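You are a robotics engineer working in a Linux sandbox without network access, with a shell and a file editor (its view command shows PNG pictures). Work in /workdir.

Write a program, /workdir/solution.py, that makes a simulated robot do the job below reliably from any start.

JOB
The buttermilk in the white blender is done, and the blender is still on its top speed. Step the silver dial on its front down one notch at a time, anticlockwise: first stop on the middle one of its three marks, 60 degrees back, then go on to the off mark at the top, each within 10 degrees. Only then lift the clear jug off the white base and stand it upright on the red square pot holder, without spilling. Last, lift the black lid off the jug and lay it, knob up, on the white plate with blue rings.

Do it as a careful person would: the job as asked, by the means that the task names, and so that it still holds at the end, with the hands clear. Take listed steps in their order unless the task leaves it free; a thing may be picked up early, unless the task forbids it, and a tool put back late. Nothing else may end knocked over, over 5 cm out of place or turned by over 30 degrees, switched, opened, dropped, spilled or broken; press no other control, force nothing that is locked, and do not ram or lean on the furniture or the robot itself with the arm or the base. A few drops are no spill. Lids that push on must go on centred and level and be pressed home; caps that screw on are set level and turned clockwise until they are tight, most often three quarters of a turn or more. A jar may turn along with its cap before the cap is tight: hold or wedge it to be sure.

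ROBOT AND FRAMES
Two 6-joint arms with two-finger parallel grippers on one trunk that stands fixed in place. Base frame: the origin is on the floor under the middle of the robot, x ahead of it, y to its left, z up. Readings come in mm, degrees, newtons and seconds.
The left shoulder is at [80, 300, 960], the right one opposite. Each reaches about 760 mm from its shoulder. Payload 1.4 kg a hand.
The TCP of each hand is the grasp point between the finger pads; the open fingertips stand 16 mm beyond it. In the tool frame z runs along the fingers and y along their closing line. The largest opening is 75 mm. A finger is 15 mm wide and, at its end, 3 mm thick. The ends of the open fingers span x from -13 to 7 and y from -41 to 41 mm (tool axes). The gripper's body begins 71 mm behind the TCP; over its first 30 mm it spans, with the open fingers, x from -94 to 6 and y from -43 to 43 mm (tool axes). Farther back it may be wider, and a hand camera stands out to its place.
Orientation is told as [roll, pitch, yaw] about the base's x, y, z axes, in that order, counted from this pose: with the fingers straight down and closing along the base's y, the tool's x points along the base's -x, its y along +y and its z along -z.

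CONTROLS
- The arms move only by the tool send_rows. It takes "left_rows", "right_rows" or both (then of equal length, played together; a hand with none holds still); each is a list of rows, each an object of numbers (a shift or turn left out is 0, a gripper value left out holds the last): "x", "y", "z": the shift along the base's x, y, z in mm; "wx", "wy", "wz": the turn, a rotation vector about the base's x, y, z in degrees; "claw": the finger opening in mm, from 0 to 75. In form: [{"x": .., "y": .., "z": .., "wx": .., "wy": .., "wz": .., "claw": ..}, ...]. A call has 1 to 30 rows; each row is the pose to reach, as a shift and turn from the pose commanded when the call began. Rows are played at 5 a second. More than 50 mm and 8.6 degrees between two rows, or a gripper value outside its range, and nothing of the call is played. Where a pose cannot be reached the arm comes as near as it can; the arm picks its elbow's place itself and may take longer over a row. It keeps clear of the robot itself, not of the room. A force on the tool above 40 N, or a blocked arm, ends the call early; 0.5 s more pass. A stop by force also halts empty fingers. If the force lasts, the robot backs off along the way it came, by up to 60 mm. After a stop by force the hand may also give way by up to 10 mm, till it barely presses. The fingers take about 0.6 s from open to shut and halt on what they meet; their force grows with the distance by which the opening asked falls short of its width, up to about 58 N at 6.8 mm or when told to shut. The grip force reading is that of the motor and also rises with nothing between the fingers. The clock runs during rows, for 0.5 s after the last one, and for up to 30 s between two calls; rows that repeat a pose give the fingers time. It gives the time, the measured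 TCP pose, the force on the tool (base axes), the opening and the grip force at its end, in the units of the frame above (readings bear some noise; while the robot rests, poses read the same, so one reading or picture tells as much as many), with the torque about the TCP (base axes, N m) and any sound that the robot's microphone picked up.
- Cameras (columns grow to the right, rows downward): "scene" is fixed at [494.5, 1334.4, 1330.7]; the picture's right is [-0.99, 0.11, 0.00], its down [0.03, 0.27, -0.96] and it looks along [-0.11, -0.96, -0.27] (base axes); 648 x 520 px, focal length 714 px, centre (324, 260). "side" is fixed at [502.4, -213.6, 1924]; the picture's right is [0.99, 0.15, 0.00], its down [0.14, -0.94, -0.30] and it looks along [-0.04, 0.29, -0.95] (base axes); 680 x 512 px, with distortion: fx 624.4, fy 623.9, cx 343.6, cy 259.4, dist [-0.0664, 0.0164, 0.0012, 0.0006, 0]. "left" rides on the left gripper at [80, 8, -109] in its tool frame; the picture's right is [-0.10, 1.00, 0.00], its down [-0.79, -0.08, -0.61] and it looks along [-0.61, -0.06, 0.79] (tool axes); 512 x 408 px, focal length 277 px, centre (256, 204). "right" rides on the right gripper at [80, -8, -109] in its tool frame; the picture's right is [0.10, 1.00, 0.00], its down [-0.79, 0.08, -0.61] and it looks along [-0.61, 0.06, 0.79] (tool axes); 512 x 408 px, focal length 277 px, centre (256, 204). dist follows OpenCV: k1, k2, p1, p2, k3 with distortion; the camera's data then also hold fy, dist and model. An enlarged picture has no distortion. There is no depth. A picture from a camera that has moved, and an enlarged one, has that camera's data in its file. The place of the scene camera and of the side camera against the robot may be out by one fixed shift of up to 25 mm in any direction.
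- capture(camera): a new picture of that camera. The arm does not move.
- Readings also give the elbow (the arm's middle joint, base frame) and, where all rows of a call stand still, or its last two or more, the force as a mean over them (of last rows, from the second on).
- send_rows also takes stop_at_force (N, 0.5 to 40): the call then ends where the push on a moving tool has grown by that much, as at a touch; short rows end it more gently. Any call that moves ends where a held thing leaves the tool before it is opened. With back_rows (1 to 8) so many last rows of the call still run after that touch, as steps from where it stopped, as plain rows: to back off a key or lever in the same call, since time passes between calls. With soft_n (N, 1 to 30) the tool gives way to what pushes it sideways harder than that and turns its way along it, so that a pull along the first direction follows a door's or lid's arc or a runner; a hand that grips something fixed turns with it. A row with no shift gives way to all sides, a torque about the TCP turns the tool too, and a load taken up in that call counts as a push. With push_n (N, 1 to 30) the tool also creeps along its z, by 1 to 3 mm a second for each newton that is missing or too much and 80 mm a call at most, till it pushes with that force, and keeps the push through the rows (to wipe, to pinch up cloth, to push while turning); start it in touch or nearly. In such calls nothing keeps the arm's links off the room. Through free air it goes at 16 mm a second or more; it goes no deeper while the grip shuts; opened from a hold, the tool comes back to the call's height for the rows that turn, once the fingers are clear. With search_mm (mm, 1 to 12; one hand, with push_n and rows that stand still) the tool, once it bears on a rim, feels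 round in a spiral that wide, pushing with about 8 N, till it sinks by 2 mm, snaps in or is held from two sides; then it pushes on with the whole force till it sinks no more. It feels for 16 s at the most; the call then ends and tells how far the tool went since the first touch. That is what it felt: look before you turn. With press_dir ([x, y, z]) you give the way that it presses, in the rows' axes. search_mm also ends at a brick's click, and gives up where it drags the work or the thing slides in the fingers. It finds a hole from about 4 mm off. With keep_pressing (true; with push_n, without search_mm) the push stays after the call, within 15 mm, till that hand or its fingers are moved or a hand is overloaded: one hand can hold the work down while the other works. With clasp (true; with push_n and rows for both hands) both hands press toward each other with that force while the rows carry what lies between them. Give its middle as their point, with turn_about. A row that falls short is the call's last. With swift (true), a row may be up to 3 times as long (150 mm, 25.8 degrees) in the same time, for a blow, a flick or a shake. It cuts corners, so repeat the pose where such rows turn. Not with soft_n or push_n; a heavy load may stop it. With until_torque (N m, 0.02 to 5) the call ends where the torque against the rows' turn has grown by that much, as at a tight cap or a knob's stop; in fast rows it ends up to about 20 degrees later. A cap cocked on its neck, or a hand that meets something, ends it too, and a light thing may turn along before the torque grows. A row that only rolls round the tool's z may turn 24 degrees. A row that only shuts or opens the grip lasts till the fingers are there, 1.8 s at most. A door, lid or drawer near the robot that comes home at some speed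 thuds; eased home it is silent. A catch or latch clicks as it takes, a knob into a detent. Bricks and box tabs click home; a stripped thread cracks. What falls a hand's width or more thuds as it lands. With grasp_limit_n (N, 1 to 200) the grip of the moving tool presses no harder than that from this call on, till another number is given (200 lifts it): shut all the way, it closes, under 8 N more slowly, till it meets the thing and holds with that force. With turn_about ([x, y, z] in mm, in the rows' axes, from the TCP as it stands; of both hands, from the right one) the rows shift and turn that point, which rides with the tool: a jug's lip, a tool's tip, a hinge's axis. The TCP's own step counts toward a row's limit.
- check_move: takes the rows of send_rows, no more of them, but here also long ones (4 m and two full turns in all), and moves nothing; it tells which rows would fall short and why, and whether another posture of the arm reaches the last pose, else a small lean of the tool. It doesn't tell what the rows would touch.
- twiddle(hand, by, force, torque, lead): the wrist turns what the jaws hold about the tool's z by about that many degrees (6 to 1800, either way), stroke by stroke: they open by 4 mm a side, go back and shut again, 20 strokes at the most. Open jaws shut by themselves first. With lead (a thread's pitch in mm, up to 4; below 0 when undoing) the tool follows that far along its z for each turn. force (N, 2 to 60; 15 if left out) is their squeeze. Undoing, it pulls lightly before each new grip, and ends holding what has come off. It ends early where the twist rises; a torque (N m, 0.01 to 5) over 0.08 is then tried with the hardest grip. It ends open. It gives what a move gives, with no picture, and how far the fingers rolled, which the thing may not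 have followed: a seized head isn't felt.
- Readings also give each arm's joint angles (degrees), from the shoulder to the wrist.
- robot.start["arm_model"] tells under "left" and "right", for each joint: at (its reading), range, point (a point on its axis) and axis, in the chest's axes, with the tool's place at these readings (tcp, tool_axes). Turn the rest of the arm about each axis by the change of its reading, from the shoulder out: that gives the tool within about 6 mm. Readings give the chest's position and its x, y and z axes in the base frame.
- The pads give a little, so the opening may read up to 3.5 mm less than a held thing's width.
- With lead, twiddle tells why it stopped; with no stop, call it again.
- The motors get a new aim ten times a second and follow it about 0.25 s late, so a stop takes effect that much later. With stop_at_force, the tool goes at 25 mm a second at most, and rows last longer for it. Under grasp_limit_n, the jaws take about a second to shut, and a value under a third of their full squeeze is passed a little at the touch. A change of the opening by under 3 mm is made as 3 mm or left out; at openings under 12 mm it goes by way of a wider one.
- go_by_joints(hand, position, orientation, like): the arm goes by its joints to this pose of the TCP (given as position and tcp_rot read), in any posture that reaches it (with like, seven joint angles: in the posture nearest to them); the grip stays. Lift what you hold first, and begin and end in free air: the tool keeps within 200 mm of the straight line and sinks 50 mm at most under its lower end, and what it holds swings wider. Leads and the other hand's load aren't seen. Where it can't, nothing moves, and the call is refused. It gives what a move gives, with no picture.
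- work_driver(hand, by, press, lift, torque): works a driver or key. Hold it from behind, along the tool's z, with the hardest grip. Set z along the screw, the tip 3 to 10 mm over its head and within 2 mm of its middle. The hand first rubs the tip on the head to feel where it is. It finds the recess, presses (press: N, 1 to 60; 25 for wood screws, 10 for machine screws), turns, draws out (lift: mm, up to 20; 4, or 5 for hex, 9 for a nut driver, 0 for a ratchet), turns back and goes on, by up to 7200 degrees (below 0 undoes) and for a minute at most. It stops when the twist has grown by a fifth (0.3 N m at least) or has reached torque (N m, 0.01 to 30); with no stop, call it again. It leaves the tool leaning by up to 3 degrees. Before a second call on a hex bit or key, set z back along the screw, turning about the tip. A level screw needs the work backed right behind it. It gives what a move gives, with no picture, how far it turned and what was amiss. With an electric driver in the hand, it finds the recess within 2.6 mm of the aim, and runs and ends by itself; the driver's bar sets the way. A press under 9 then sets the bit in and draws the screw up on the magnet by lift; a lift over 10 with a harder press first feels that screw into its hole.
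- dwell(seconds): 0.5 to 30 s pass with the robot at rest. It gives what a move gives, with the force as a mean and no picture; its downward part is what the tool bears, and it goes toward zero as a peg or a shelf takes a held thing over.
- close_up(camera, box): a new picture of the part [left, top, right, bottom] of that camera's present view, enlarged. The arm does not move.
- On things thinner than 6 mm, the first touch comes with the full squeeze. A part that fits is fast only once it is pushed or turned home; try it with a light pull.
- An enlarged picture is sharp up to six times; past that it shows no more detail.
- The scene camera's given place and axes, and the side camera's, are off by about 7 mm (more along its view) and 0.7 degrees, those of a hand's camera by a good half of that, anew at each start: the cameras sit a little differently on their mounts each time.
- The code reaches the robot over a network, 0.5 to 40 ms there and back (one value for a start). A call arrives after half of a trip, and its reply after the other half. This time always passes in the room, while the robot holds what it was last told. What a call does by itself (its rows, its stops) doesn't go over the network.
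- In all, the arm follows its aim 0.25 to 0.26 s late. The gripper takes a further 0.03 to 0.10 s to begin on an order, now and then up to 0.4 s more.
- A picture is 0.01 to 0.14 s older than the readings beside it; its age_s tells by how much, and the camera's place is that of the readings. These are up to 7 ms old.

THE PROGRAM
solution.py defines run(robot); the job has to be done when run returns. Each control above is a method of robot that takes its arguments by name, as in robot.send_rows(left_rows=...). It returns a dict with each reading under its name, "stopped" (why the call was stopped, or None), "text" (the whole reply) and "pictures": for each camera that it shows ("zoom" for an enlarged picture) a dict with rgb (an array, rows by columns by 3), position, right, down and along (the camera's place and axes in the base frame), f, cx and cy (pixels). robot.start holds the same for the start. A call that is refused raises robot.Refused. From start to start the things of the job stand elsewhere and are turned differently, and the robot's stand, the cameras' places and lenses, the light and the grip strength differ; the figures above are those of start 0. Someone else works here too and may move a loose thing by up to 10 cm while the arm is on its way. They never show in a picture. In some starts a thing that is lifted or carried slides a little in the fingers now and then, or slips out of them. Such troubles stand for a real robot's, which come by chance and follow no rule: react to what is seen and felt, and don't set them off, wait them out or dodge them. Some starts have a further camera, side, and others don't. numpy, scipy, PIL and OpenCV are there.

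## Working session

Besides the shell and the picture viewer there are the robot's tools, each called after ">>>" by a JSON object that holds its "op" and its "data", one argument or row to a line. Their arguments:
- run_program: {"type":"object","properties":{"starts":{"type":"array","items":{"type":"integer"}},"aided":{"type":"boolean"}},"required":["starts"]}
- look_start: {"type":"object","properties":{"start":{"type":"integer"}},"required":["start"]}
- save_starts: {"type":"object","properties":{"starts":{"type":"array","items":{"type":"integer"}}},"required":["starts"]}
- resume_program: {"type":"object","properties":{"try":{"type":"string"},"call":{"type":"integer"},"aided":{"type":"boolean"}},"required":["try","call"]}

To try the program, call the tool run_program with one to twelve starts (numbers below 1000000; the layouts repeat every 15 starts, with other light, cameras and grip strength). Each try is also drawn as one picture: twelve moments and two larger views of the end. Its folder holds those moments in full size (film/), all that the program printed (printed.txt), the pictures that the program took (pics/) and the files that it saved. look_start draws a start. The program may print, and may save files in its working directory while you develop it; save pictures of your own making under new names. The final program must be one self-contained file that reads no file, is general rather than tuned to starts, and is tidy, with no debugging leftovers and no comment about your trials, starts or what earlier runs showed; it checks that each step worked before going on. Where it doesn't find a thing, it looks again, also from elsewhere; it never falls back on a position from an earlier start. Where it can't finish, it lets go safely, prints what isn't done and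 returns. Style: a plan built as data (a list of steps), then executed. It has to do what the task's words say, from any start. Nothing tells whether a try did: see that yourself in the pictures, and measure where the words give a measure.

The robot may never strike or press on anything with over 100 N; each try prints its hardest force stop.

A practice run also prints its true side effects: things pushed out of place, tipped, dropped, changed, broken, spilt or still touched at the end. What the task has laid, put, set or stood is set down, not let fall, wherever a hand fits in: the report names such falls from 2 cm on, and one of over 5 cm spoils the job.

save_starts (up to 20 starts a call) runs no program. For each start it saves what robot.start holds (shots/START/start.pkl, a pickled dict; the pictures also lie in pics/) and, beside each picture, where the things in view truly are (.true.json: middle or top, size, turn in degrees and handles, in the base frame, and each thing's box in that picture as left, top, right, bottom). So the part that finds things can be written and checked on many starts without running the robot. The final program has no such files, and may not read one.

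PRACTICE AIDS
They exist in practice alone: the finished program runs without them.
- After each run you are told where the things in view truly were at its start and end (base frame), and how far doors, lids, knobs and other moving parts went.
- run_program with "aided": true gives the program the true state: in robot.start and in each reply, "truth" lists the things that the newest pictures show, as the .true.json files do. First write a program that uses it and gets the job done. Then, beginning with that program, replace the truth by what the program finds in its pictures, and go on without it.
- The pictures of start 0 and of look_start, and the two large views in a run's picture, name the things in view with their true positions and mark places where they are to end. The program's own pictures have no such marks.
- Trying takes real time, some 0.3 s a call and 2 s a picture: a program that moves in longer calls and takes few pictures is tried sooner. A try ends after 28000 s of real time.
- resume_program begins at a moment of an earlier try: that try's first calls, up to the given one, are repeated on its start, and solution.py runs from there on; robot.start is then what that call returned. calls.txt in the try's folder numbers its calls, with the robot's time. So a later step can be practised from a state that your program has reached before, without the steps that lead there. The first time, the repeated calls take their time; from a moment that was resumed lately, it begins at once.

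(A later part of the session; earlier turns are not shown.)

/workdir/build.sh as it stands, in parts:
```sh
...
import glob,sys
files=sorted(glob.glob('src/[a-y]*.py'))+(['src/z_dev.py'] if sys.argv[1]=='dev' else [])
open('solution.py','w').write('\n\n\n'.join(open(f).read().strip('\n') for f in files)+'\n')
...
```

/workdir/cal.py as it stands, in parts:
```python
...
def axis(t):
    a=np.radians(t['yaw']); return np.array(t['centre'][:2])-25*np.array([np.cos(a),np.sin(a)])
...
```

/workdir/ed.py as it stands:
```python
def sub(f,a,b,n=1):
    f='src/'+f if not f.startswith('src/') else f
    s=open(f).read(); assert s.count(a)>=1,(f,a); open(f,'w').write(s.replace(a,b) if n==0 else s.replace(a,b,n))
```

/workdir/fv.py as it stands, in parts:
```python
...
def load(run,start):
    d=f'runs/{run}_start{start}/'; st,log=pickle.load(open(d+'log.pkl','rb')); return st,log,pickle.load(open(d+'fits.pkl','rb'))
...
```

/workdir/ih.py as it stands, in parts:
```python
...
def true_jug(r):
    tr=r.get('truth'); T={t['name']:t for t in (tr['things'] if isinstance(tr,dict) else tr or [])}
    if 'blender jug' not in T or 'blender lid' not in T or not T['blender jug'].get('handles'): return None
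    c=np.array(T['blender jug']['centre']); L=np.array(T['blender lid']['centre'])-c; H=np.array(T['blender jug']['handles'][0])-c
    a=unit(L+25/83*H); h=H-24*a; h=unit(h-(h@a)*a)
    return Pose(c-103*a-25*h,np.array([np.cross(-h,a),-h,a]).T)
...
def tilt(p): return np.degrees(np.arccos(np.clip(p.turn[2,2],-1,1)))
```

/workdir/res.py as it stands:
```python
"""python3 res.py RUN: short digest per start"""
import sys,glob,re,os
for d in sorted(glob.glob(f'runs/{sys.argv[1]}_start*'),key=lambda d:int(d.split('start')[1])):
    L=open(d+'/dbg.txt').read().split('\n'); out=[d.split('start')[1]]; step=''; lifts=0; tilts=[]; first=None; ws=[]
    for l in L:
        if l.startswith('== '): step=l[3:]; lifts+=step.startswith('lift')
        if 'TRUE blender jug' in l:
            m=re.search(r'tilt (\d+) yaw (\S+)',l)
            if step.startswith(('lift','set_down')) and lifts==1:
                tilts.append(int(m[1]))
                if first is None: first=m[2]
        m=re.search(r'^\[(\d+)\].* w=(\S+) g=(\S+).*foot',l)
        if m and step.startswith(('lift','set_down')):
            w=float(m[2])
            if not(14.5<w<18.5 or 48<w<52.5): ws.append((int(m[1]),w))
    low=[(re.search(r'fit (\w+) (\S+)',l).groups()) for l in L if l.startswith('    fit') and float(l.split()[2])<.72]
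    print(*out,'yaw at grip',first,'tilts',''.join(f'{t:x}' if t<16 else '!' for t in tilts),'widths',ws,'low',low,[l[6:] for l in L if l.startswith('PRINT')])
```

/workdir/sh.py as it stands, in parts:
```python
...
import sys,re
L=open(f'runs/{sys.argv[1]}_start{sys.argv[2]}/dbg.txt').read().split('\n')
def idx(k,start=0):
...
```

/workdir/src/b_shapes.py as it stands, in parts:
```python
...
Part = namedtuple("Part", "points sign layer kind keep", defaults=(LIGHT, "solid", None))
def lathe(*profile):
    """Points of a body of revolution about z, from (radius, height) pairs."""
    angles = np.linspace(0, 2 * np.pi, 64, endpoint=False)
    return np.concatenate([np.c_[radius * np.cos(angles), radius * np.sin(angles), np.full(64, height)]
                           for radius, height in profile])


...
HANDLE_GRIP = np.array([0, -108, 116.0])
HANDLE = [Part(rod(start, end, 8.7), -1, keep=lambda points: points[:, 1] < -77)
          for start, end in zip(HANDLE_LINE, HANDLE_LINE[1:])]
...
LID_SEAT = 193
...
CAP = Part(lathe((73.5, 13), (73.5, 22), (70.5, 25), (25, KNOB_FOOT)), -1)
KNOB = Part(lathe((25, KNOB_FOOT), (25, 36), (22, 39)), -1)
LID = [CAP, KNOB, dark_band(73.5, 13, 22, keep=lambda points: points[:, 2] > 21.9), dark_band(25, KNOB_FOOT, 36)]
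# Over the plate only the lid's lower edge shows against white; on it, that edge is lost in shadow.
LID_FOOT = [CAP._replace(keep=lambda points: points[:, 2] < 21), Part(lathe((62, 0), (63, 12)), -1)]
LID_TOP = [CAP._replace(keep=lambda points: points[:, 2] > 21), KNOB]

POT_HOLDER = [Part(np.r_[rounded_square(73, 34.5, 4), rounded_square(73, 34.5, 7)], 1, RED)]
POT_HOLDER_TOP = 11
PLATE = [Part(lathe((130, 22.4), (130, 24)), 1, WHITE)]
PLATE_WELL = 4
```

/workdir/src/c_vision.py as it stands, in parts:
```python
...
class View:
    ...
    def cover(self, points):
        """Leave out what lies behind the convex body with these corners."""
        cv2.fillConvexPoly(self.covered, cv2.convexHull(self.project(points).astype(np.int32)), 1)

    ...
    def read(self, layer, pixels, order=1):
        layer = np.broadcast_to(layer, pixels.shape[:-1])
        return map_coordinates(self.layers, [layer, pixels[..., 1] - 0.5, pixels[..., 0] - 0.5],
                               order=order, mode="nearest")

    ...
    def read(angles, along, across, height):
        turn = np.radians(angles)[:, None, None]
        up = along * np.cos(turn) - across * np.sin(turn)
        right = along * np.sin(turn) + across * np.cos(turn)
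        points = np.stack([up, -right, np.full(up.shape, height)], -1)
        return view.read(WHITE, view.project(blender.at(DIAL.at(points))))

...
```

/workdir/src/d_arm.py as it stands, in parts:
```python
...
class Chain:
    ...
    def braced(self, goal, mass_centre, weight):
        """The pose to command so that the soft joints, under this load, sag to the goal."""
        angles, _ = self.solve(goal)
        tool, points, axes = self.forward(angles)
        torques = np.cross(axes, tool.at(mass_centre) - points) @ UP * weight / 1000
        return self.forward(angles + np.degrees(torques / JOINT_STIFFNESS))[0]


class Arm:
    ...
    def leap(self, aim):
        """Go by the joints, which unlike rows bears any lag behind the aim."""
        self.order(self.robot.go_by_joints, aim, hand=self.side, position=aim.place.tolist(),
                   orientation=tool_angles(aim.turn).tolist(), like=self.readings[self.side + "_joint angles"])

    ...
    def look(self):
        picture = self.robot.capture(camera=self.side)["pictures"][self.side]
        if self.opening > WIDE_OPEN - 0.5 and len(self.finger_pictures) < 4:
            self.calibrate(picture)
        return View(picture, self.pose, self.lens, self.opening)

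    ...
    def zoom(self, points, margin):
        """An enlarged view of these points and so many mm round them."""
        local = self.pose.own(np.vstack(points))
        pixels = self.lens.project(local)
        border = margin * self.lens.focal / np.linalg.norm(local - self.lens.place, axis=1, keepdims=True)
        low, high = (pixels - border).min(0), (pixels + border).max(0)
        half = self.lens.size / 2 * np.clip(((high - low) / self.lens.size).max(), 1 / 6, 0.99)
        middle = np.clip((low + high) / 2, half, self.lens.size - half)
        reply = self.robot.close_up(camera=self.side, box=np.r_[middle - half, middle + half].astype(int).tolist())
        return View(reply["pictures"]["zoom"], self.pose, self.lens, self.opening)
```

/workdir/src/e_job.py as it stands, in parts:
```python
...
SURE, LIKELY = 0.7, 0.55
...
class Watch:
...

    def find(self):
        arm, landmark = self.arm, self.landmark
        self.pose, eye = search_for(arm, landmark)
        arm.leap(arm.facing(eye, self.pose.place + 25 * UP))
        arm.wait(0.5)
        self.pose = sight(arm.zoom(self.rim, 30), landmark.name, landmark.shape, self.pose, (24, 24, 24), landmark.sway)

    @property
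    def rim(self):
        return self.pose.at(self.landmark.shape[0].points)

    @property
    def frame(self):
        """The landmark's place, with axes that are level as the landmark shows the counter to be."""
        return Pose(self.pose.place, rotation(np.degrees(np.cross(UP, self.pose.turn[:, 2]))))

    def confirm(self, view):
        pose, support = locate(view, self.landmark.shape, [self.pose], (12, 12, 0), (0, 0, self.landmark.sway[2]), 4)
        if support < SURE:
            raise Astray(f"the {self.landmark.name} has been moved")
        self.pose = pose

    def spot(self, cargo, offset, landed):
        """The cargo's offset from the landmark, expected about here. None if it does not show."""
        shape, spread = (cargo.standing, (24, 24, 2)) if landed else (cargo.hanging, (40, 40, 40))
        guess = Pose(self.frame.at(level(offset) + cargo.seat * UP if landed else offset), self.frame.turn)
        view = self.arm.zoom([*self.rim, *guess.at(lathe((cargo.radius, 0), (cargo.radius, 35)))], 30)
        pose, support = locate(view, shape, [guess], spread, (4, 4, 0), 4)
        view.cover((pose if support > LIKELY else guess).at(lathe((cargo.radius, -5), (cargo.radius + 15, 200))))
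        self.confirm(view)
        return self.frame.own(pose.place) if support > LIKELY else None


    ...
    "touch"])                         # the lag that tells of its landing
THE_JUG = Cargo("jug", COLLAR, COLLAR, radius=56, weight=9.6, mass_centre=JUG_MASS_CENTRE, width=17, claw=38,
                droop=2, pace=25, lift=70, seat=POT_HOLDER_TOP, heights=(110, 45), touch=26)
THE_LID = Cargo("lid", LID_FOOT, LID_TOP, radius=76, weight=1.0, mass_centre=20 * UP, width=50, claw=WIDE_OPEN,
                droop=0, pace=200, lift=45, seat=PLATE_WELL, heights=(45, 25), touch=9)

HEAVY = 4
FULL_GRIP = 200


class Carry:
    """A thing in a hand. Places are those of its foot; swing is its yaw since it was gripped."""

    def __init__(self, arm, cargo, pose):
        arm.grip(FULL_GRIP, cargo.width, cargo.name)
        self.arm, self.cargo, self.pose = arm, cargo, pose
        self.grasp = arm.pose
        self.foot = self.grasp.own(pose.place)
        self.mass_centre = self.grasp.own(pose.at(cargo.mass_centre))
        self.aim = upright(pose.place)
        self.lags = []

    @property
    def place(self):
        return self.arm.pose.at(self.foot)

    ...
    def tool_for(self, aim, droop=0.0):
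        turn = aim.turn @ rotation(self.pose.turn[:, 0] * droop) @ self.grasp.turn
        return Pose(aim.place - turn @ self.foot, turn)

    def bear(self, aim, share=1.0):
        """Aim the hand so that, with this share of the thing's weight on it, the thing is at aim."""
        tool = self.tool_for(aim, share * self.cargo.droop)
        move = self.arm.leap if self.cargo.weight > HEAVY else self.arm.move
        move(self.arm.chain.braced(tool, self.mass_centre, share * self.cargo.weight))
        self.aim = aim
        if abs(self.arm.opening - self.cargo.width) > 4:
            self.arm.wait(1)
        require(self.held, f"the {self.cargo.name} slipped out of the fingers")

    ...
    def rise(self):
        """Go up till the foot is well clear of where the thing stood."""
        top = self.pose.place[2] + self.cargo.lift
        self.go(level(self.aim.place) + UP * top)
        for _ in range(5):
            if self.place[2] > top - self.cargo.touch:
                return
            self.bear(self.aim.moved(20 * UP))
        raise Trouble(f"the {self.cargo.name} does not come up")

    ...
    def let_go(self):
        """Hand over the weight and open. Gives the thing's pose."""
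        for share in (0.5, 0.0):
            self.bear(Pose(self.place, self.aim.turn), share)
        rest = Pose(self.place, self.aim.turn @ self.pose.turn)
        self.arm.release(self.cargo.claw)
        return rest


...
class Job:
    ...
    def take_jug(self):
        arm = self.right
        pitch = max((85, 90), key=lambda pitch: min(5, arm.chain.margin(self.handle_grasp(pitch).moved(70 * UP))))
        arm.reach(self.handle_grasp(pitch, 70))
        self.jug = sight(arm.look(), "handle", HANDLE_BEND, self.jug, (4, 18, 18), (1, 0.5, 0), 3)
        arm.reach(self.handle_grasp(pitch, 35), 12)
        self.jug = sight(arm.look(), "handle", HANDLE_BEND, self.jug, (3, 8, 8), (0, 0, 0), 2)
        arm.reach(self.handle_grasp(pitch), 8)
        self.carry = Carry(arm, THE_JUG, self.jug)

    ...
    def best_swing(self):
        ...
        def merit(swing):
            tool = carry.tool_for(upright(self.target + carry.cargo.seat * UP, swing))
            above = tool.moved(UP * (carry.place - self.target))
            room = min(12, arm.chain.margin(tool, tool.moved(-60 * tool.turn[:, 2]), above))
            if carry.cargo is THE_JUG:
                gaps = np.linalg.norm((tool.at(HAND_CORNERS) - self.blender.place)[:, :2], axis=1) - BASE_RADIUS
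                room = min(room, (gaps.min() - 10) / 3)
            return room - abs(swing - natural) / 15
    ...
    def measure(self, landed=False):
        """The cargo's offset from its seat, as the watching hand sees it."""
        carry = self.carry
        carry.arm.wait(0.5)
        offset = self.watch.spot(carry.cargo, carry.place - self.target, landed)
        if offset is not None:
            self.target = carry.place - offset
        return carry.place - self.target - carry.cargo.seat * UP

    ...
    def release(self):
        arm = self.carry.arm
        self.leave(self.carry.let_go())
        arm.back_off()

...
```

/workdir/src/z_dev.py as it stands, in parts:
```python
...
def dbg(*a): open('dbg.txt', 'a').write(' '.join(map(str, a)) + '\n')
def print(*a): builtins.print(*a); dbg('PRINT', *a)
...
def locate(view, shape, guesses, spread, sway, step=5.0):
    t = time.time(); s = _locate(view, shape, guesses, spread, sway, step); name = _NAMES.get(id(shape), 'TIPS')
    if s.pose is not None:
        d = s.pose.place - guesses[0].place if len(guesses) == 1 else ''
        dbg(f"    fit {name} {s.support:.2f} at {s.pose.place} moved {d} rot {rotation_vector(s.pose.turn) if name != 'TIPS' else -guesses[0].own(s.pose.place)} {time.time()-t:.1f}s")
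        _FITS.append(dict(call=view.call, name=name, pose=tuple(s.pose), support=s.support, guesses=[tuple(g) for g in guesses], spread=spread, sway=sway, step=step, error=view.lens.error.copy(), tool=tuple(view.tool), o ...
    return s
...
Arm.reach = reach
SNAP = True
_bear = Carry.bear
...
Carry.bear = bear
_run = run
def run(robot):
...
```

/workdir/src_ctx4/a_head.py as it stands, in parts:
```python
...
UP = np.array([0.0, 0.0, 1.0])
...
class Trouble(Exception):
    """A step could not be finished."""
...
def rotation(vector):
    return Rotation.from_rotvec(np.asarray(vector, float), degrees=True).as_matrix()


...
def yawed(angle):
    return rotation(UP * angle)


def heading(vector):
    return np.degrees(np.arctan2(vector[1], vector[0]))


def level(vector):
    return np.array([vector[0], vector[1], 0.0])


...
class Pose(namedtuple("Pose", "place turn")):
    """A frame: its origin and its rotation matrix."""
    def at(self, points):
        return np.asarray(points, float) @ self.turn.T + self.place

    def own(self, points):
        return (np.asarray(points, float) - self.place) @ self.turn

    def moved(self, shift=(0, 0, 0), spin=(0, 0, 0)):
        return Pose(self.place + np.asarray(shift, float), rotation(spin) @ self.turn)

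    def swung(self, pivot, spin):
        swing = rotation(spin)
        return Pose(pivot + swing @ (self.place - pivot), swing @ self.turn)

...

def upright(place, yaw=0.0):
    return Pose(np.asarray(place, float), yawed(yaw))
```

```bash
cd /workdir && cp -r src src_ctx5 && cat ed.py && python3 - <<'P'
from ed import sub
sub('a_head.py','''    def moved(self, shift''','''    def carrying(self, inner):
        """A pose given in this frame, in the terms of the outer one."""
        return Pose(self.at(inner.place), self.turn @ inner.turn)

    def seeing(self, outer):
        return Pose(self.own(outer.place), self.turn.T @ outer.turn)

    def moved(self, shift''')
sub('a_head.py','''def upright(place, yaw=0.0):
    return Pose(np.asarray(place, float), yawed(yaw))
''','''def upright(place, yaw=0.0):
    return Pose(np.asarray(place, float), yawed(yaw))


def lean_of(pose):
    """The rotation vector that takes the vertical to the pose's z axis."""
    across = np.cross(UP, pose.turn[:, 2])
    return across / np.sinc(np.arccos(min(1.0, pose.turn[2, 2])) / np.pi) * 180 / np.pi


def rocked(pose, radius, lean, way=1):
    """A thing tipped by lean over the edge of its round foot, or with way -1 tipped back."""
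    edge = pose.place + radius * np.cross(lean, pose.turn[:, 2]) / max(np.linalg.norm(lean), 1e-6)
    return pose.swung(edge, way * np.asarray(lean))
''')
sub('b_shapes.py','''LID = [CAP''','''PLUG = Part(lathe((62, 0), (63, 12)), -1)
LID = [CAP''')
sub('b_shapes.py','''< 21), Part(lathe((62, 0), (63, 12)), -1)]''','''< 21), PLUG]''')
sub('b_shapes.py','''> 21), KNOB]
''','''> 21), KNOB]
# The hand that holds the jug sees its handle and, through the glass, its lid. The origin is the point gripped.
HELD_JUG = ([Part(part.points - HANDLE_GRIP, -1, keep=lambda points: points[:, 1] < 31) for part in HANDLE]
            + [Part(part.points - HANDLE_GRIP + LID_SEAT * UP, -1) for part in (CAP, PLUG)])
''')
sub('e_job.py','''        return Pose(self.pose.place, rotation(np.degrees(np.cross(UP, self.pose.turn[:, 2]))))''',
'''        return Pose(self.pose.place, rotation(lean_of(self.pose)))''')
sub('e_job.py','''    def spot(self, cargo, offset, landed):''','''    def spot(self, cargo, offset, landed, lean=(0, 0, 0)):''')
sub('e_job.py','''        guess = Pose(self.frame.at(level(offset) + cargo.seat * UP if landed else offset), self.frame.turn)
        view = self.arm.zoom([*self.rim, *guess.at(lathe((cargo.radius, 0), (cargo.radius, 35)))], 30)
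        pose, support = locate(view, shape, [guess], spread, (4, 4, 0), 4)
        view.cover((pose if support > LIKELY else guess).at(lathe((cargo.radius, -5), (cargo.radius + 15, 200))))
        self.confirm(view)
        return self.frame.own(pose.place) if support > LIKELY else None
''','''        foot = upright(level(offset) + cargo.seat * UP if landed else offset)
        guess = self.frame.carrying(rocked(foot, cargo.radius, lean))
        view = self.arm.zoom([*self.rim, *guess.at(lathe((cargo.radius, 0), (cargo.radius, 35)))], 35)
        sway = 4 + np.linalg.norm(lean) / 8
        pose, support = locate(view, shape, [guess], spread, (sway, sway, 0), 4)
        view.cover((pose if support > LIKELY else guess).at(lathe((cargo.radius + 6, -5), (cargo.radius + 21, 200))))
        self.confirm(view)
        return rocked(self.frame.seeing(pose), cargo.radius, lean, -1).place if support > LIKELY else None
''')
sub('e_job.py','radius=56','radius=50'); sub('e_job.py','radius=76','radius=70')
sub('e_job.py','''HEAVY = 4
FULL_GRIP = 200
''','''FULL_GRIP = 200
RIGHTS_ITSELF = 15  # a lean from which the jug settles on its foot when it is let go
''')
sub('e_job.py','''    """A thing in a hand. Places are those of its foot; swing is its yaw since it was gripped."""
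''','''    """A thing in a hand. Places are those of its foot; swing is the hand's yaw since it gripped."""
''')
sub('e_job.py','''        self.foot = self.grasp.own(pose.place)
        self.mass_centre = self.grasp.own(pose.at(cargo.mass_centre))
        self.aim = upright(pose.place)
        self.lags = []
''','''        self.hang = self.stance = self.grasp.seeing(pose)  # in the tool frame: as it is, and stood upright
        self.foot = self.hang.place
        self.tilt = np.zeros(3)
        self.aim = upright(pose.place)
        self.lags = []
''')
sub('e_job.py','''    @property
    def held(self):''','''    @property
    def lean(self):
        return self.aim.turn @ self.tilt

    @property
    def held(self):''')
sub('e_job.py','''    def bear(self, aim, share=1.0):''','''    def move(self, tool):
        self.arm.move(tool)

    def inspect(self):
        """The lid hangs under the fingers, where it cannot lean."""

    def bear(self, aim, share=1.0):''')
sub('e_job.py','''        move = self.arm.leap if self.cargo.weight > HEAVY else self.arm.move
        move(self.arm.chain.braced(tool, self.mass_centre, share * self.cargo.weight))
''','''        self.move(self.arm.chain.braced(tool, self.hang.at(self.cargo.mass_centre), share * self.cargo.weight))
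''')
sub('e_job.py','''        for _ in range(5):
            if self.place[2] > top''','''        for _ in range(9):
            self.inspect()
            if self.place[2] > top''')
sub('e_job.py','''        rest = Pose(self.place, self.aim.turn @ self.pose.turn)
        self.arm.release(self.cargo.claw)
        return rest
''','''        rest = Pose(self.place, self.aim.turn @ self.grasp.turn @ self.stance.turn)
        self.arm.release(self.cargo.claw)
        return rest


class JugCarry(Carry):
    """The jug hangs beside the fingers, and leans if it slips. foot is then where its foot will be
    once it is tipped back over its lowest edge."""

    def move(self, tool):
        self.arm.leap(tool)

    def inspect(self):
        """See whether the jug has slipped in the fingers, and if so how it hangs now."""
        tool, view = self.arm.pose, self.arm.look()
        expected = tool.carrying(self.hang).carrying(upright(HANDLE_GRIP))
        if locate(view, HELD_JUG, [expected], (4, 4, 4), (3, 3, 3), 4).support > 0.5:
            return
        gripped = tool.turn @ self.grasp.turn.T @ self.pose.turn
        guesses = [Pose(tool.place, rotation(tool.turn[:, 1] * pitch) @ gripped @ yawed(yaw)).carrying(upright(-15 * UP))
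                   for pitch in range(-40, 71, 10) for yaw in range(-90, 61, 15)]
        pose, support = locate(view, HELD_JUG, guesses, (6, 6, 25), (10, 10, 10))
        if support > SURE:
            self.rehang(pose.carrying(upright(-HANDLE_GRIP)))

    def rehang(self, pose):
        tool, before = self.arm.pose, self.place
        stood = rocked(pose, self.cargo.radius, lean_of(pose), -1)
        self.hang, self.foot = tool.seeing(pose), tool.own(stood.place)
        self.stance = Pose(stood.at(pose.own(tool.place)), tool.turn).seeing(stood)
        self.tilt = self.aim.turn.T @ lean_of(pose)
        self.aim = self.aim.moved(self.place - before)

    def land(self):
        """Land it, and while it leans draw its handle over, the fingers serving as a hinge."""
        super().land()
        for _ in range(3):
            self.inspect()
            if np.linalg.norm(self.lean) < RIGHTS_ITSELF:
                return
            pressed = Pose(self.place - 10 * UP, self.aim.turn)
            for self.foot in np.linspace(self.foot, self.stance.place, int(np.linalg.norm(self.lean) / 5) + 2):
                self.bear(pressed, 0.3)
            self.hang, self.tilt = self.stance, np.zeros(3)
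        raise Trouble("the jug cannot be stood up")
''')
sub('e_job.py','Carry(arm, THE_JUG, self.jug)','JugCarry(arm, THE_JUG, self.jug)')
sub('e_job.py','''            tool = carry.tool_for(upright(self.target + carry.cargo.seat * UP, swing))
            above = tool.moved(UP * (carry.place - self.target))
''','''            tool = carry.tool_for(upright(self.target + carry.cargo.seat * UP, swing))
            above = tool.moved(UP * (carry.place - self.target))
            tool = tool.moved(tool.turn @ (carry.foot - carry.stance.place))
''')
sub('e_job.py','''        offset = self.watch.spot(carry.cargo, carry.place - self.target, landed)
''','''        carry.inspect()
        offset = self.watch.spot(carry.cargo, carry.place - self.target, landed, carry.lean)
''')
# dev
import re
s=open('src/z_dev.py').read()
a=s.index('SNAP = True'); b=s.index('_run = run')
s=s[:a]+'''_bear, _rehang = Carry.bear, JugCarry.rehang
def bear(c, aim, *a):
    _bear(c, aim, *a); dbg(f"      aim {aim.place} lag {c.place - aim.place}")
Carry.bear = bear
def rehang(c, pose):
    _rehang(c, pose); dbg(f"    REHANG lean {c.lean} |{np.linalg.norm(c.lean):.0f}| place {c.place} tcp in jug {c.hang.own(np.zeros(3))} pivot {c.arm.pose.turn @ (c.foot - c.stance.place)}")
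JugCarry.rehang = rehang
'''+s[b:]
open('src/z_dev.py','w').write(s)
P
./build.sh dev
```

```text
def sub(f,a,b,n=1):
    f='src/'+f if not f.startswith('src/') else f
    s=open(f).read(); assert s.count(a)>=1,(f,a); open(f,'w').write(s.replace(a,b) if n==0 else s.replace(a,b,n))
1155 solution.py
```

>>> {"op": "run_program", "data": {
  "starts": [41,43,23],
  "aided": true
}}

```text
start 41: the program ran to its end; ended at 175 s after 185 calls; force stops 0; side effects: none; picture: runs/027_start41/film.png
truly, at the start (base frame, mm): mixer grinder speed dial middle [577.0, -60.0, 885.0], turned to 120.0 degrees (shut 0.0, open 120.0); blender jug middle [670.0, -85.0, 1053.0], turned -90.0 degrees; pot holder middle [480.0, 100.0, 806.0], turned -90.0 degrees; blender lid middle [670.0, -60.0, 1162.0], turned -90.0 degrees; dinner plate middle [334.0, 324.0, 812.0], turned 87.0 degrees; tongs middle [515.0, 425.0, 815.0], turned -87.0 degrees; chilli middle [450.0, -100.0, 810.0], turned -80.0 degrees; chilli middle [485.0, -100.0, 810.0], turned -88.0 degrees; chilli middle [520.0, -100.0, 810.0], turned -96.0 degrees; cinnamon jar middle [685.0, 305.0, 923.0], turned 180.0 degrees; oil spoon middle [565.0, 500.0, 807.0], turned 82.0 degrees; top right drawers drawer middle [441.0, 50.0, 688.0], slid to 0.0 (shut 0.0, open 475.0); dish cloth middle [303.0, -3.0, 801.0], its own corners [[224.0, 82.0, 801.0], [219.0, -77.0, 801.0], [378.0, -84.0, 801.0], [383.0, 75.0, 801.0]], 100% lying open; paprika jar middle [690.0, 305.0, 1045.0], turned 180.0 degrees; oil jar middle [722.0, 437.0, 874.0], turned -72.0 degrees; lid middle [722.0, 437.0, 940.0], turned -72.0 degrees
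truly, at the end (base frame, mm): mixer grinder speed dial middle [577.0, -60.0, 885.0], turned to 0.5 degrees (shut 0.0, open 120.0); blender jug middle [487.0, 82.0, 913.0], turned -70.0 degrees; pot holder middle [485.0, 104.0, 806.0], turned -89.0 degrees; blender lid middle [340.0, 327.0, 822.0], turned -40.0 degrees; dinner plate middle [334.0, 324.0, 812.0], turned 87.0 degrees; paprika jar middle [690.0, 305.0, 1045.0], turned 180.0 degrees; tongs middle [515.0, 425.0, 815.0], turned -87.0 degrees; chilli middle [450.0, -100.0, 810.0], turned -80.0 degrees; chilli middle [485.0, -100.0, 810.0], turned -88.0 degrees; cinnamon jar middle [685.0, 305.0, 923.0], turned 180.0 degrees; chilli middle [520.0, -100.0, 810.0], turned -96.0 degrees; oil spoon middle [565.0, 500.0, 807.0], turned 82.0 degrees; lid middle [722.0, 437.0, 940.0], turned -72.0 degrees; dish cloth middle [303.0, -3.0, 801.0], its own corners [[224.0, 82.0, 801.0], [219.0, -77.0, 801.0], [378.0, -84.0, 801.0], [383.0, 75.0, 801.0]], 100% lying open; lid middle [780.0, 305.0, 1079.0], turned -180.0 degrees; mixer grinder drive middle [670.0, -60.0, 946.0], turned to 117708.7 degrees (shut 0.0, open 180.0)
truly, parts that move: mixer grinder speed dial turns from 0 (shut) to 120 (open) degrees: 120 at the start, 0.5 to 120 on the way, 0.5 at the end; top right drawers drawer slides from 0 (shut) to 475 (open) mm: 0 at the start, 0 to 0 on the way, 0 at the end; kitchen scale tare button slides from 0 (shut) to 2 (open) mm: -0 at the start, -0 to -0 on the way, -0 at the end; second right drawers drawer slides from 0 (shut) to 475 (open) mm: 0 at the start, 0 to 0 on the way, 0 at the end; mixer grinder drive turns from 0 (shut) to 180 (open) degrees: 117709 at the start, 117709 to 117709 on the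 way, 117709 at the end
Done.

start 43: the program ran to its end; ended at 173 s after 183 calls; force stops 0; side effects: none; picture: runs/027_start43/film.png
truly, at the start (base frame, mm): mixer grinder speed dial middle [577.0, -60.0, 885.0], turned to 120.0 degrees (shut 0.0, open 120.0); blender jug middle [670.0, -85.0, 1053.0], turned -90.0 degrees; pot holder middle [480.0, 100.0, 806.0], turned -90.0 degrees; blender lid middle [670.0, -60.0, 1162.0], turned -90.0 degrees; dinner plate middle [318.0, 343.0, 812.0], turned 96.0 degrees; tongs middle [515.0, 425.0, 815.0], turned -87.0 degrees; chilli middle [450.0, -100.0, 810.0], turned -80.0 degrees; chilli middle [485.0, -100.0, 810.0], turned -88.0 degrees; chilli middle [520.0, -100.0, 810.0], turned -96.0 degrees; cinnamon jar middle [685.0, 305.0, 923.0], turned 180.0 degrees; oil spoon middle [565.0, 500.0, 807.0], turned 82.0 degrees; top right drawers drawer middle [441.0, 50.0, 688.0], slid to 0.0 (shut 0.0, open 475.0); dish cloth middle [303.0, -3.0, 801.0], its own corners [[224.0, 82.0, 801.0], [219.0, -77.0, 801.0], [378.0, -84.0, 801.0], [383.0, 75.0, 801.0]], 100% lying open; paprika jar middle [690.0, 305.0, 1045.0], turned 180.0 degrees; oil jar middle [722.0, 437.0, 874.0], turned -72.0 degrees; lid middle [722.0, 437.0, 940.0], turned -72.0 degrees
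truly, at the end (base frame, mm): mixer grinder speed dial middle [577.0, -60.0, 885.0], turned to 0.4 degrees (shut 0.0, open 120.0); blender jug middle [493.0, 84.0, 913.0], turned -61.0 degrees; pot holder middle [487.0, 105.0, 806.0], turned -88.0 degrees; blender lid middle [323.0, 345.0, 822.0], turned -17.0 degrees; dinner plate middle [318.0, 343.0, 812.0], turned 96.0 degrees; paprika jar middle [690.0, 305.0, 1045.0], turned 180.0 degrees; tongs middle [515.0, 425.0, 815.0], turned -87.0 degrees; chilli middle [450.0, -100.0, 810.0], turned -80.0 degrees; chilli middle [485.0, -100.0, 810.0], turned -88.0 degrees; cinnamon jar middle [685.0, 305.0, 923.0], turned 180.0 degrees; chilli middle [520.0, -100.0, 810.0], turned -96.0 degrees; oil spoon middle [565.0, 500.0, 807.0], turned 82.0 degrees; lid middle [722.0, 437.0, 940.0], turned -72.0 degrees; dish cloth middle [303.0, -3.0, 801.0], its own corners [[224.0, 82.0, 801.0], [219.0, -77.0, 801.0], [378.0, -84.0, 801.0], [383.0, 75.0, 801.0]], 100% lying open; lid middle [780.0, 305.0, 1079.0], turned -180.0 degrees; black pepper jar middle [780.0, 305.0, 1045.0], turned 180.0 degrees
truly, parts that move: mixer grinder speed dial turns from 0 (shut) to 120 (open) degrees: 120 at the start, 0.4 to 120 on the way, 0.4 at the end; top right drawers drawer slides from 0 (shut) to 475 (open) mm: 0 at the start, 0 to 0 on the way, 0 at the end; kitchen scale tare button slides from 0 (shut) to 2 (open) mm: -0 at the start, -0 to -0 on the way, -0 at the end; second right drawers drawer slides from 0 (shut) to 475 (open) mm: 0 at the start, 0 to 0 on the way, 0 at the end; mixer grinder drive turns from 0 (shut) to 180 (open) degrees: 115566 at the start, 115566 to 115566 on the way, 115566 at the end; right pot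 cupboard door turns from 0 (shut) to 108 (open) degrees: 0 at the start, 0 to 0 on the way, 0 at the end
Done.

start 23: the program ran to its end; ended at 193 s after 148 calls; force stops 0; side effects: mixer jug tipped; spilled 97 ml or g; pot holder was pushed out of place; mixer jug was dropped, not set down; something was spilt; picture: runs/027_start23/film.png
truly, at the start (base frame, mm): mixer grinder speed dial middle [577.0, -10.0, 885.0], turned to 120.0 degrees (shut 0.0, open 120.0); blender jug middle [670.0, -35.0, 1053.0], turned -90.0 degrees; pot holder middle [480.0, 150.0, 806.0], turned -90.0 degrees; blender lid middle [670.0, -10.0, 1162.0], turned -90.0 degrees; dinner plate middle [300.0, 396.0, 812.0], turned 1.0 degrees; tongs middle [515.0, 475.0, 815.0], turned -87.0 degrees; chilli middle [450.0, -50.0, 810.0], turned -80.0 degrees; chilli middle [485.0, -50.0, 810.0], turned -88.0 degrees; dish cloth middle [303.0, 47.0, 801.0], its own corners [[224.0, 132.0, 801.0], [219.0, -27.0, 801.0], [378.0, -34.0, 801.0], [383.0, 125.0, 801.0]], 100% lying open; top right drawers drawer middle [441.0, 100.0, 688.0], slid to 0.0 (shut 0.0, open 475.0); chilli middle [520.0, -50.0, 810.0], turned -96.0 degrees; cinnamon jar middle [685.0, 355.0, 923.0], turned 180.0 degrees; lid middle [685.0, 355.0, 957.0], turned 180.0 degrees; oil spoon middle [565.0, 550.0, 807.0], turned 82.0 degrees; paprika jar middle [690.0, 355.0, 1045.0], turned 180.0 degrees; kitchen scale tare button middle [694.0, 140.0, 819.0], slid to -0.0 (shut 0.0, open 2.0)
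truly, at the end (base frame, mm): mixer grinder speed dial middle [577.0, -10.0, 885.0], turned to 0.3 degrees (shut 0.0, open 120.0); blender jug middle [535.0, 289.0, 868.0], turned 74.0 degrees; pot holder middle [417.0, 182.0, 806.0], turned -112.0 degrees; blender lid middle [739.0, 217.0, 837.0], turned 111.0 degrees; dinner plate middle [300.0, 396.0, 812.0], turned 1.0 degrees; lid middle [691.0, 360.0, 1079.0], turned 179.0 degrees; paprika jar middle [691.0, 360.0, 1045.0], turned 179.0 degrees; lid middle [686.0, 360.0, 957.0], turned 179.0 degrees; tongs middle [515.0, 475.0, 815.0], turned -87.0 degrees; cinnamon jar middle [686.0, 360.0, 923.0], turned 179.0 degrees; dish cloth middle [303.0, 47.0, 801.0], its own corners [[224.0, 132.0, 801.0], [219.0, -27.0, 801.0], [378.0, -34.0, 801.0], [383.0, 125.0, 801.0]], 100% lying open; chilli middle [450.0, -50.0, 810.0], turned -80.0 degrees; chilli middle [485.0, -50.0, 810.0], turned -88.0 degrees; chilli middle [520.0, -50.0, 810.0], turned -96.0 degrees; lid middle [781.0, 358.0, 1079.0], turned 179.0 degrees; lid middle [722.0, 487.0, 940.0], turned -72.0 degrees
truly, parts that move: mixer grinder speed dial turns from 0 (shut) to 120 (open) degrees: 120 at the start, 0.3 to 120 on the way, 0.3 at the end; top right drawers drawer slides from 0 (shut) to 475 (open) mm: 0 at the start, 0 to 0 on the way, 0 at the end; kitchen scale tare button slides from 0 (shut) to 2 (open) mm: -0 at the start, -0 to -0 on the way, -0 at the end; second right drawers drawer slides from 0 (shut) to 475 (open) mm: 0 at the start, 0 to 0 on the way, 0 at the end; mixer grinder drive turns from 0 (shut) to 180 (open) degrees: 117584 at the start, 117584 to 117584 on the way, 117584 at the end
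Trouble: the right arm stopped: stopped (right hand): the held thing left the tool; the commanded pose is now the measured one.
Trouble: the jug is nowhere to be seen.
Trouble: the jug is nowhere to be seen.
Trouble: the jug is nowhere to be seen.
Not done: stand the jug on the pot holder; lay the lid on the plate; take the hands clear.
```

```bash
cd /workdir && cat > jl.py <<'P'
"""python3 jl.py RUN START [from_call to_call]: jug phase, compact"""
import sys,re
from ih import *
st,log,fits=load(sys.argv[1],sys.argv[2])
L=open(f'runs/{sys.argv[1]}_start{sys.argv[2]}/dbg.txt').read().split('\n')
a=[i for i,l in enumerate(L) if l.startswith('== lift')][0]
b=([i for i,l in enumerate(L) if l.startswith('== watch_over plate')]+[len(L)])[0]
lo,hi=(int(sys.argv[3]),int(sys.argv[4])) if len(sys.argv)>3 else (0,999); c=0; out=[]
for l in L[a:b]:
    m=re.match(r'\[(\d+)\]',l)
    if m: c=int(m[1])
    if not lo<=c<=hi or 'TRUE' in l or 'fit POT' in l or 'dwell' in l or 'to_go' in l: continue
    if m and ('capture' in l or 'close_up' in l):
        r=log[c-1][3]; g=true_jug(r) if r.get('truth') else None
        l=f'[{c}] pic '+l.split()[-1]
        if g is not None: l+=f' TRUE lean {np.round(lean_of(g)[:2])} |{tilt(g):.0f}| foot {np.round(rocked(g,50,lean_of(g),-1).place)} yaw {heading(rocked(g,50,lean_of(g),-1).turn[:,0]):.0f}'
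    l=re.sub(r' q=\[.*?\]| r=\[.*?\]| F=\[.*?\]| t=\S+|go_by_joints right|send_| \d+\.\ds$| moved .*|,','',l); l=re.sub(r'(\d)\.\d*\b',r'\1',l) if 'fit' not in l and 'w=' not in l else l
    l=re.sub(r'\s+',' ',l)
    if l.startswith(' aim'): out[-1]+=' lag'+l.split('lag')[1]
    else: out.append(l)
print('\n'.join(x[:170] for x in out))
P
python3 jl.py 027 23; grep -h REHANG runs/027_start4*/dbg.txt; python3 res.py 027
```

```text
== lift
[72] p=[688.1 -119.7 1052.7] w=16.7 g=55.1 foot=[675.6 -11.9 936.4] lag [1 1 3]
[73] p=[689.6 -120.2 1053.8] w=16.7 g=54.9 foot=[678.4 -10. 939.7] lag [4 3 7]
[74] p=[688.0 -121.4 1057.2] w=16.7 g=55.1 foot=[673.2 -11.8 942.9] lag [ -1. 1 -12]
[75] p=[689.4 -121.0 1075.6] w=16.7 g=55.1 foot=[673.4 -11.8 961.1] lag [ -0 1 -18]
[76] p=[689.8 -116.9 1119.7] w=38.5 g=2.9 foot=[ 677.8 -2.2 1010.2] lag [-0. 3 -1]
[78] pic right TRUE lean [-2. 27.] |27| foot [645. -28. 964.] yaw -24
 fit HELD_JUG 0.35 at [ 684.5 -120.5 1105.4]
 fit HELD_JUG 0.90 at [ 684.7 -122.1 1121.6]
 REHANG lean [-1 40 0. ] |40| place [613 -20 983] tcp in jug [ 8 -106. 111] pivot [-88 -3 -17]
[79] p=[679.8 -102.1 1105.5] w=17.2 g=54.7 foot=[600.1 -4.6 976.3] lag [ 1 2 -11]
[80] p=[668.3 -81.1 1107.2] w=17.2 g=54.7 foot=[584.7 13. 977.9] lag [ 1. 2 -12]
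[81] p=[656.7 -60.4 1109.8] w=17.2 g=55.5 foot=[569.7 30.4 980.4] lag [ 0 2 -13]
[82] p=[644.9 -37.5 1114.9] w=19.4 g=4.7 foot=[554.9 52.2 986.8] lag [ 0 6 -9]
[83] p=[635.9 -23.5 1189.9] w=0.0 g=41.5 foot=[ 563.9 81.4 1062. ] heard: thud STOPPED stopped (right hand): the held thing left the tool; the commanded pose is now the m
PRINT Trouble: the right arm stopped: stopped (right hand): the held thing left the tool; the commanded pose is now the measured one.
== put_down
== withdraw
[84] rows left p=[291.7 302.8 1083.7] w=75.0 g=0.0
[85] rows right p=[636.7 -23.7 1184.9] w=20.0 g=0.0
[86] rows right p=[578.8 -41.1 1170.0] w=20.0 g=0.2
== rest left right
[87] rows left p=[338.8 319.8 1110.9] w=75.0 g=0.1
[88] rows right p=[342.7 -319.3 1095.1] w=74.5 g=0.1
== find_blender
[89] p=[404.3 -76.4 1032.9] w=74.5 g=0.1
[91] pic right TRUE lean [22. 95.] |97| foot [374. 300. 829.] yaw 174
 fit BLENDER 1.00 at [671.2 -22.7 773.8]
== watch_over pot holder
[92] go_by_joints left p=[322.0 273.7 1039.8] w=75.0 g=0.1
[94] pic left TRUE lean [22. 95.] |97| foot [374. 300. 829.] yaw 174
 fit TIPS 0.93 at [ 322.4 275. 1036.4]
[95] go_by_joints left p=[311.6 272.5 1021.4] w=75.0 g=0.1
[97] pic left TRUE lean [22. 95.] |97| foot [374. 300. 829.] yaw 174
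== relate_to_blender
[98] pic left TRUE lean [22. 95.] |97| foot [374. 300. 829.] yaw 174
 fit BLENDER 0.93 at [670.4 -26.1 804. ]
== find_jug
[99] rows right p=[342.9 12.6 938.5] w=38.5 g=0.1
[100] pic right TRUE lean [22. 95.] |97| foot [374. 300. 829.] yaw 174
 fit JUG 0.37 at [467.4 111.5 841.1]
[101] rows right p=[334.7 -34.4 990.5] w=38.5 g=0.1
[102] pic right TRUE lean [22. 95.] |97| foot [374. 300. 829.] yaw 174
 fit JUG 0.35 at [417.3 172.2 815.3]
[103] rows right p=[299.1 47.3 969.5] w=38.5 g=0.0
[104] pic right TRUE lean [22. 95.] |97| foot [374. 300. 829.] yaw 174
 fit JUG 0.40 at [513.8 139.9 842.6]
PRINT Trouble: the jug is nowhere to be seen.
== put_down
== withdraw
[105] rows left p=[287.4 298.0 1071.8] w=75.0 g=0.1
[106] rows right p=[241.8 39.8 989.1] w=38.5 g=0.0
== rest left right
[107] rows left p=[339.4 320.3 1109.1] w=75.0 g=0.1
[108] rows right p=[339.1 -320.0 1108.7] w=74.5 g=0.1
== find_blender
[109] p=[404.0 -76.8 1033.5] w=74.5 g=0.1
[111] pic right TRUE lean [22. 95.] |97| foot [374. 300. 829.] yaw 174
 fit BLENDER 1.00 at [670.9 -21.9 773.8]
== watch_over pot holder
[112] go_by_joints left p=[322.5 273.8 1040.0] w=75.0 g=0.1
[114] pic left TRUE lean [22. 95.] |97| foot [374. 300. 829.] yaw 174
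[115] go_by_joints left p=[311.7 273.3 1021.4] w=75.0 g=0.1
[117] pic left TRUE lean [22. 95.] |97| foot [374. 300. 829.] yaw 174
== relate_to_blender
[118] pic left TRUE lean [22. 95.] |97| foot [374. 300. 829.] yaw 174
 fit BLENDER 0.91 at [671. -27.4 803.2]
== find_jug
[119] rows right p=[343.3 14.4 941.5] w=38.5 g=0.1
[120] pic right TRUE lean [22. 95.] |97| foot [374. 300. 829.] yaw 174
 fit JUG 0.37 at [468.2 112.2 841.7]
[121] rows right p=[334.9 -33.5 990.4] w=38.5 g=0.0
[122] pic right TRUE lean [22. 95.] |97| foot [374. 300. 829.] yaw 174
 fit JUG 0.37 at [418. 173.2 815.3]
[123] rows right p=[299.6 47.1 969.6] w=38.5 g=0.1
[124] pic right TRUE lean [22. 95.] |97| foot [374. 300. 829.] yaw 174
 fit JUG 0.37 at [505.2 133.9 845. ]
PRINT Trouble: the jug is nowhere to be seen.
== put_down
== withdraw
[125] rows left p=[287.1 298.4 1073.4] w=75.0 g=0.1
[126] rows right p=[241.0 39.1 988.9] w=38.5 g=0.0
== rest left right
[127] rows left p=[339.3 320.8 1108.7] w=75.0 g=0.1
[128] rows right p=[339.9 -319.7 1110.3] w=74.5 g=0.2
== find_blender
[129] p=[403.4 -76.6 1032.3] w=74.5 g=0.0
[131] pic right TRUE lean [22. 95.] |97| foot [374. 300. 829.] yaw 174
 fit BLENDER 1.00 at [671. -22.2 773.9]
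== watch_over pot holder
[132] go_by_joints left p=[322.5 274.3 1040.0] w=75.0 g=0.0
[134] pic left TRUE lean [22. 95.] |97| foot [374. 300. 829.] yaw 174
[135] go_by_joints left p=[311.9 272.7 1021.9] w=75.0 g=0.0
[137] pic left TRUE lean [22. 95.] |97| foot [374. 300. 829.] yaw 174
== relate_to_blender
[138] pic left TRUE lean [22. 95.] |97| foot [374. 300. 829.] yaw 174
 fit BLENDER 0.91 at [670.3 -26.9 803.8]
== find_jug
[139] rows right p=[343.4 12.5 939.5] w=38.5 g=0.0
[140] pic right TRUE lean [22. 95.] |97| foot [374. 300. 829.] yaw 174
 fit JUG 0.36 at [469.2 111.4 841. ]
[141] rows right p=[335.8 -35.3 989.5] w=38.5 g=0.0
[142] pic right TRUE lean [22. 95.] |97| foot [374. 300. 829.] yaw 174
 fit JUG 0.34 at [417.5 173.1 815.5]
[143] rows right p=[298.4 46.4 969.9] w=38.5 g=0.0
[144] pic right TRUE lean [22. 95.] |97| foot [374. 300. 829.] yaw 174
 fit JUG 0.39 at [425.2 147.5 779. ]
PRINT Trouble: the jug is nowhere to be seen.
== put_down
== withdraw
[145] rows left p=[287.4 298.3 1072.5] w=75.0 g=0.0
[146] rows right p=[241.6 39.0 988.5] w=38.5 g=0.2
== rest left right
[147] rows left p=[339.8 320.2 1109.8] w=75.0 g=0.1
[148] rows right p=[338.7 -321.0 1108.9] w=74.5 g=0.0
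PRINT Not done: stand the jug on the pot holder; lay the lid on the plate; take the hands clear.

23 yaw at grip -111.0 tilts ! widths [(76, 38.5), (82, 19.4), (83, 0.0)] low [('HELD_JUG', '0.35'), ('POT_HOLDER', '0.71'), ('JUG', '0.37'), ('JUG', '0.35'), ('JUG', '0.40'), ('POT_HOLDER', '0.71'), ('JUG', '0.37'), ('JUG', '0.37'), ('JUG', '0.37'), ('JUG', '0.36'), ('JUG', '0.34'), ('JUG', '0.39')] ['Trouble: the right arm stopped: stopped (right hand): the held thing left the tool; the commanded pose is now the measured one.', 'Trouble: the jug is nowhere to be seen.', 'Trouble: the jug is nowhere to be seen.', 'Trouble: the jug is nowhere to be seen.', 'Not done: stand the jug on the pot holder; lay the lid on the plate; take the hands clear.']
41 yaw at grip -90.0 tilts 221111122 widths [] low [('COLLAR', '0.65')] ['Done.']
43 yaw at grip -90.0 tilts 233333222 widths [] low [] ['Done.']
```

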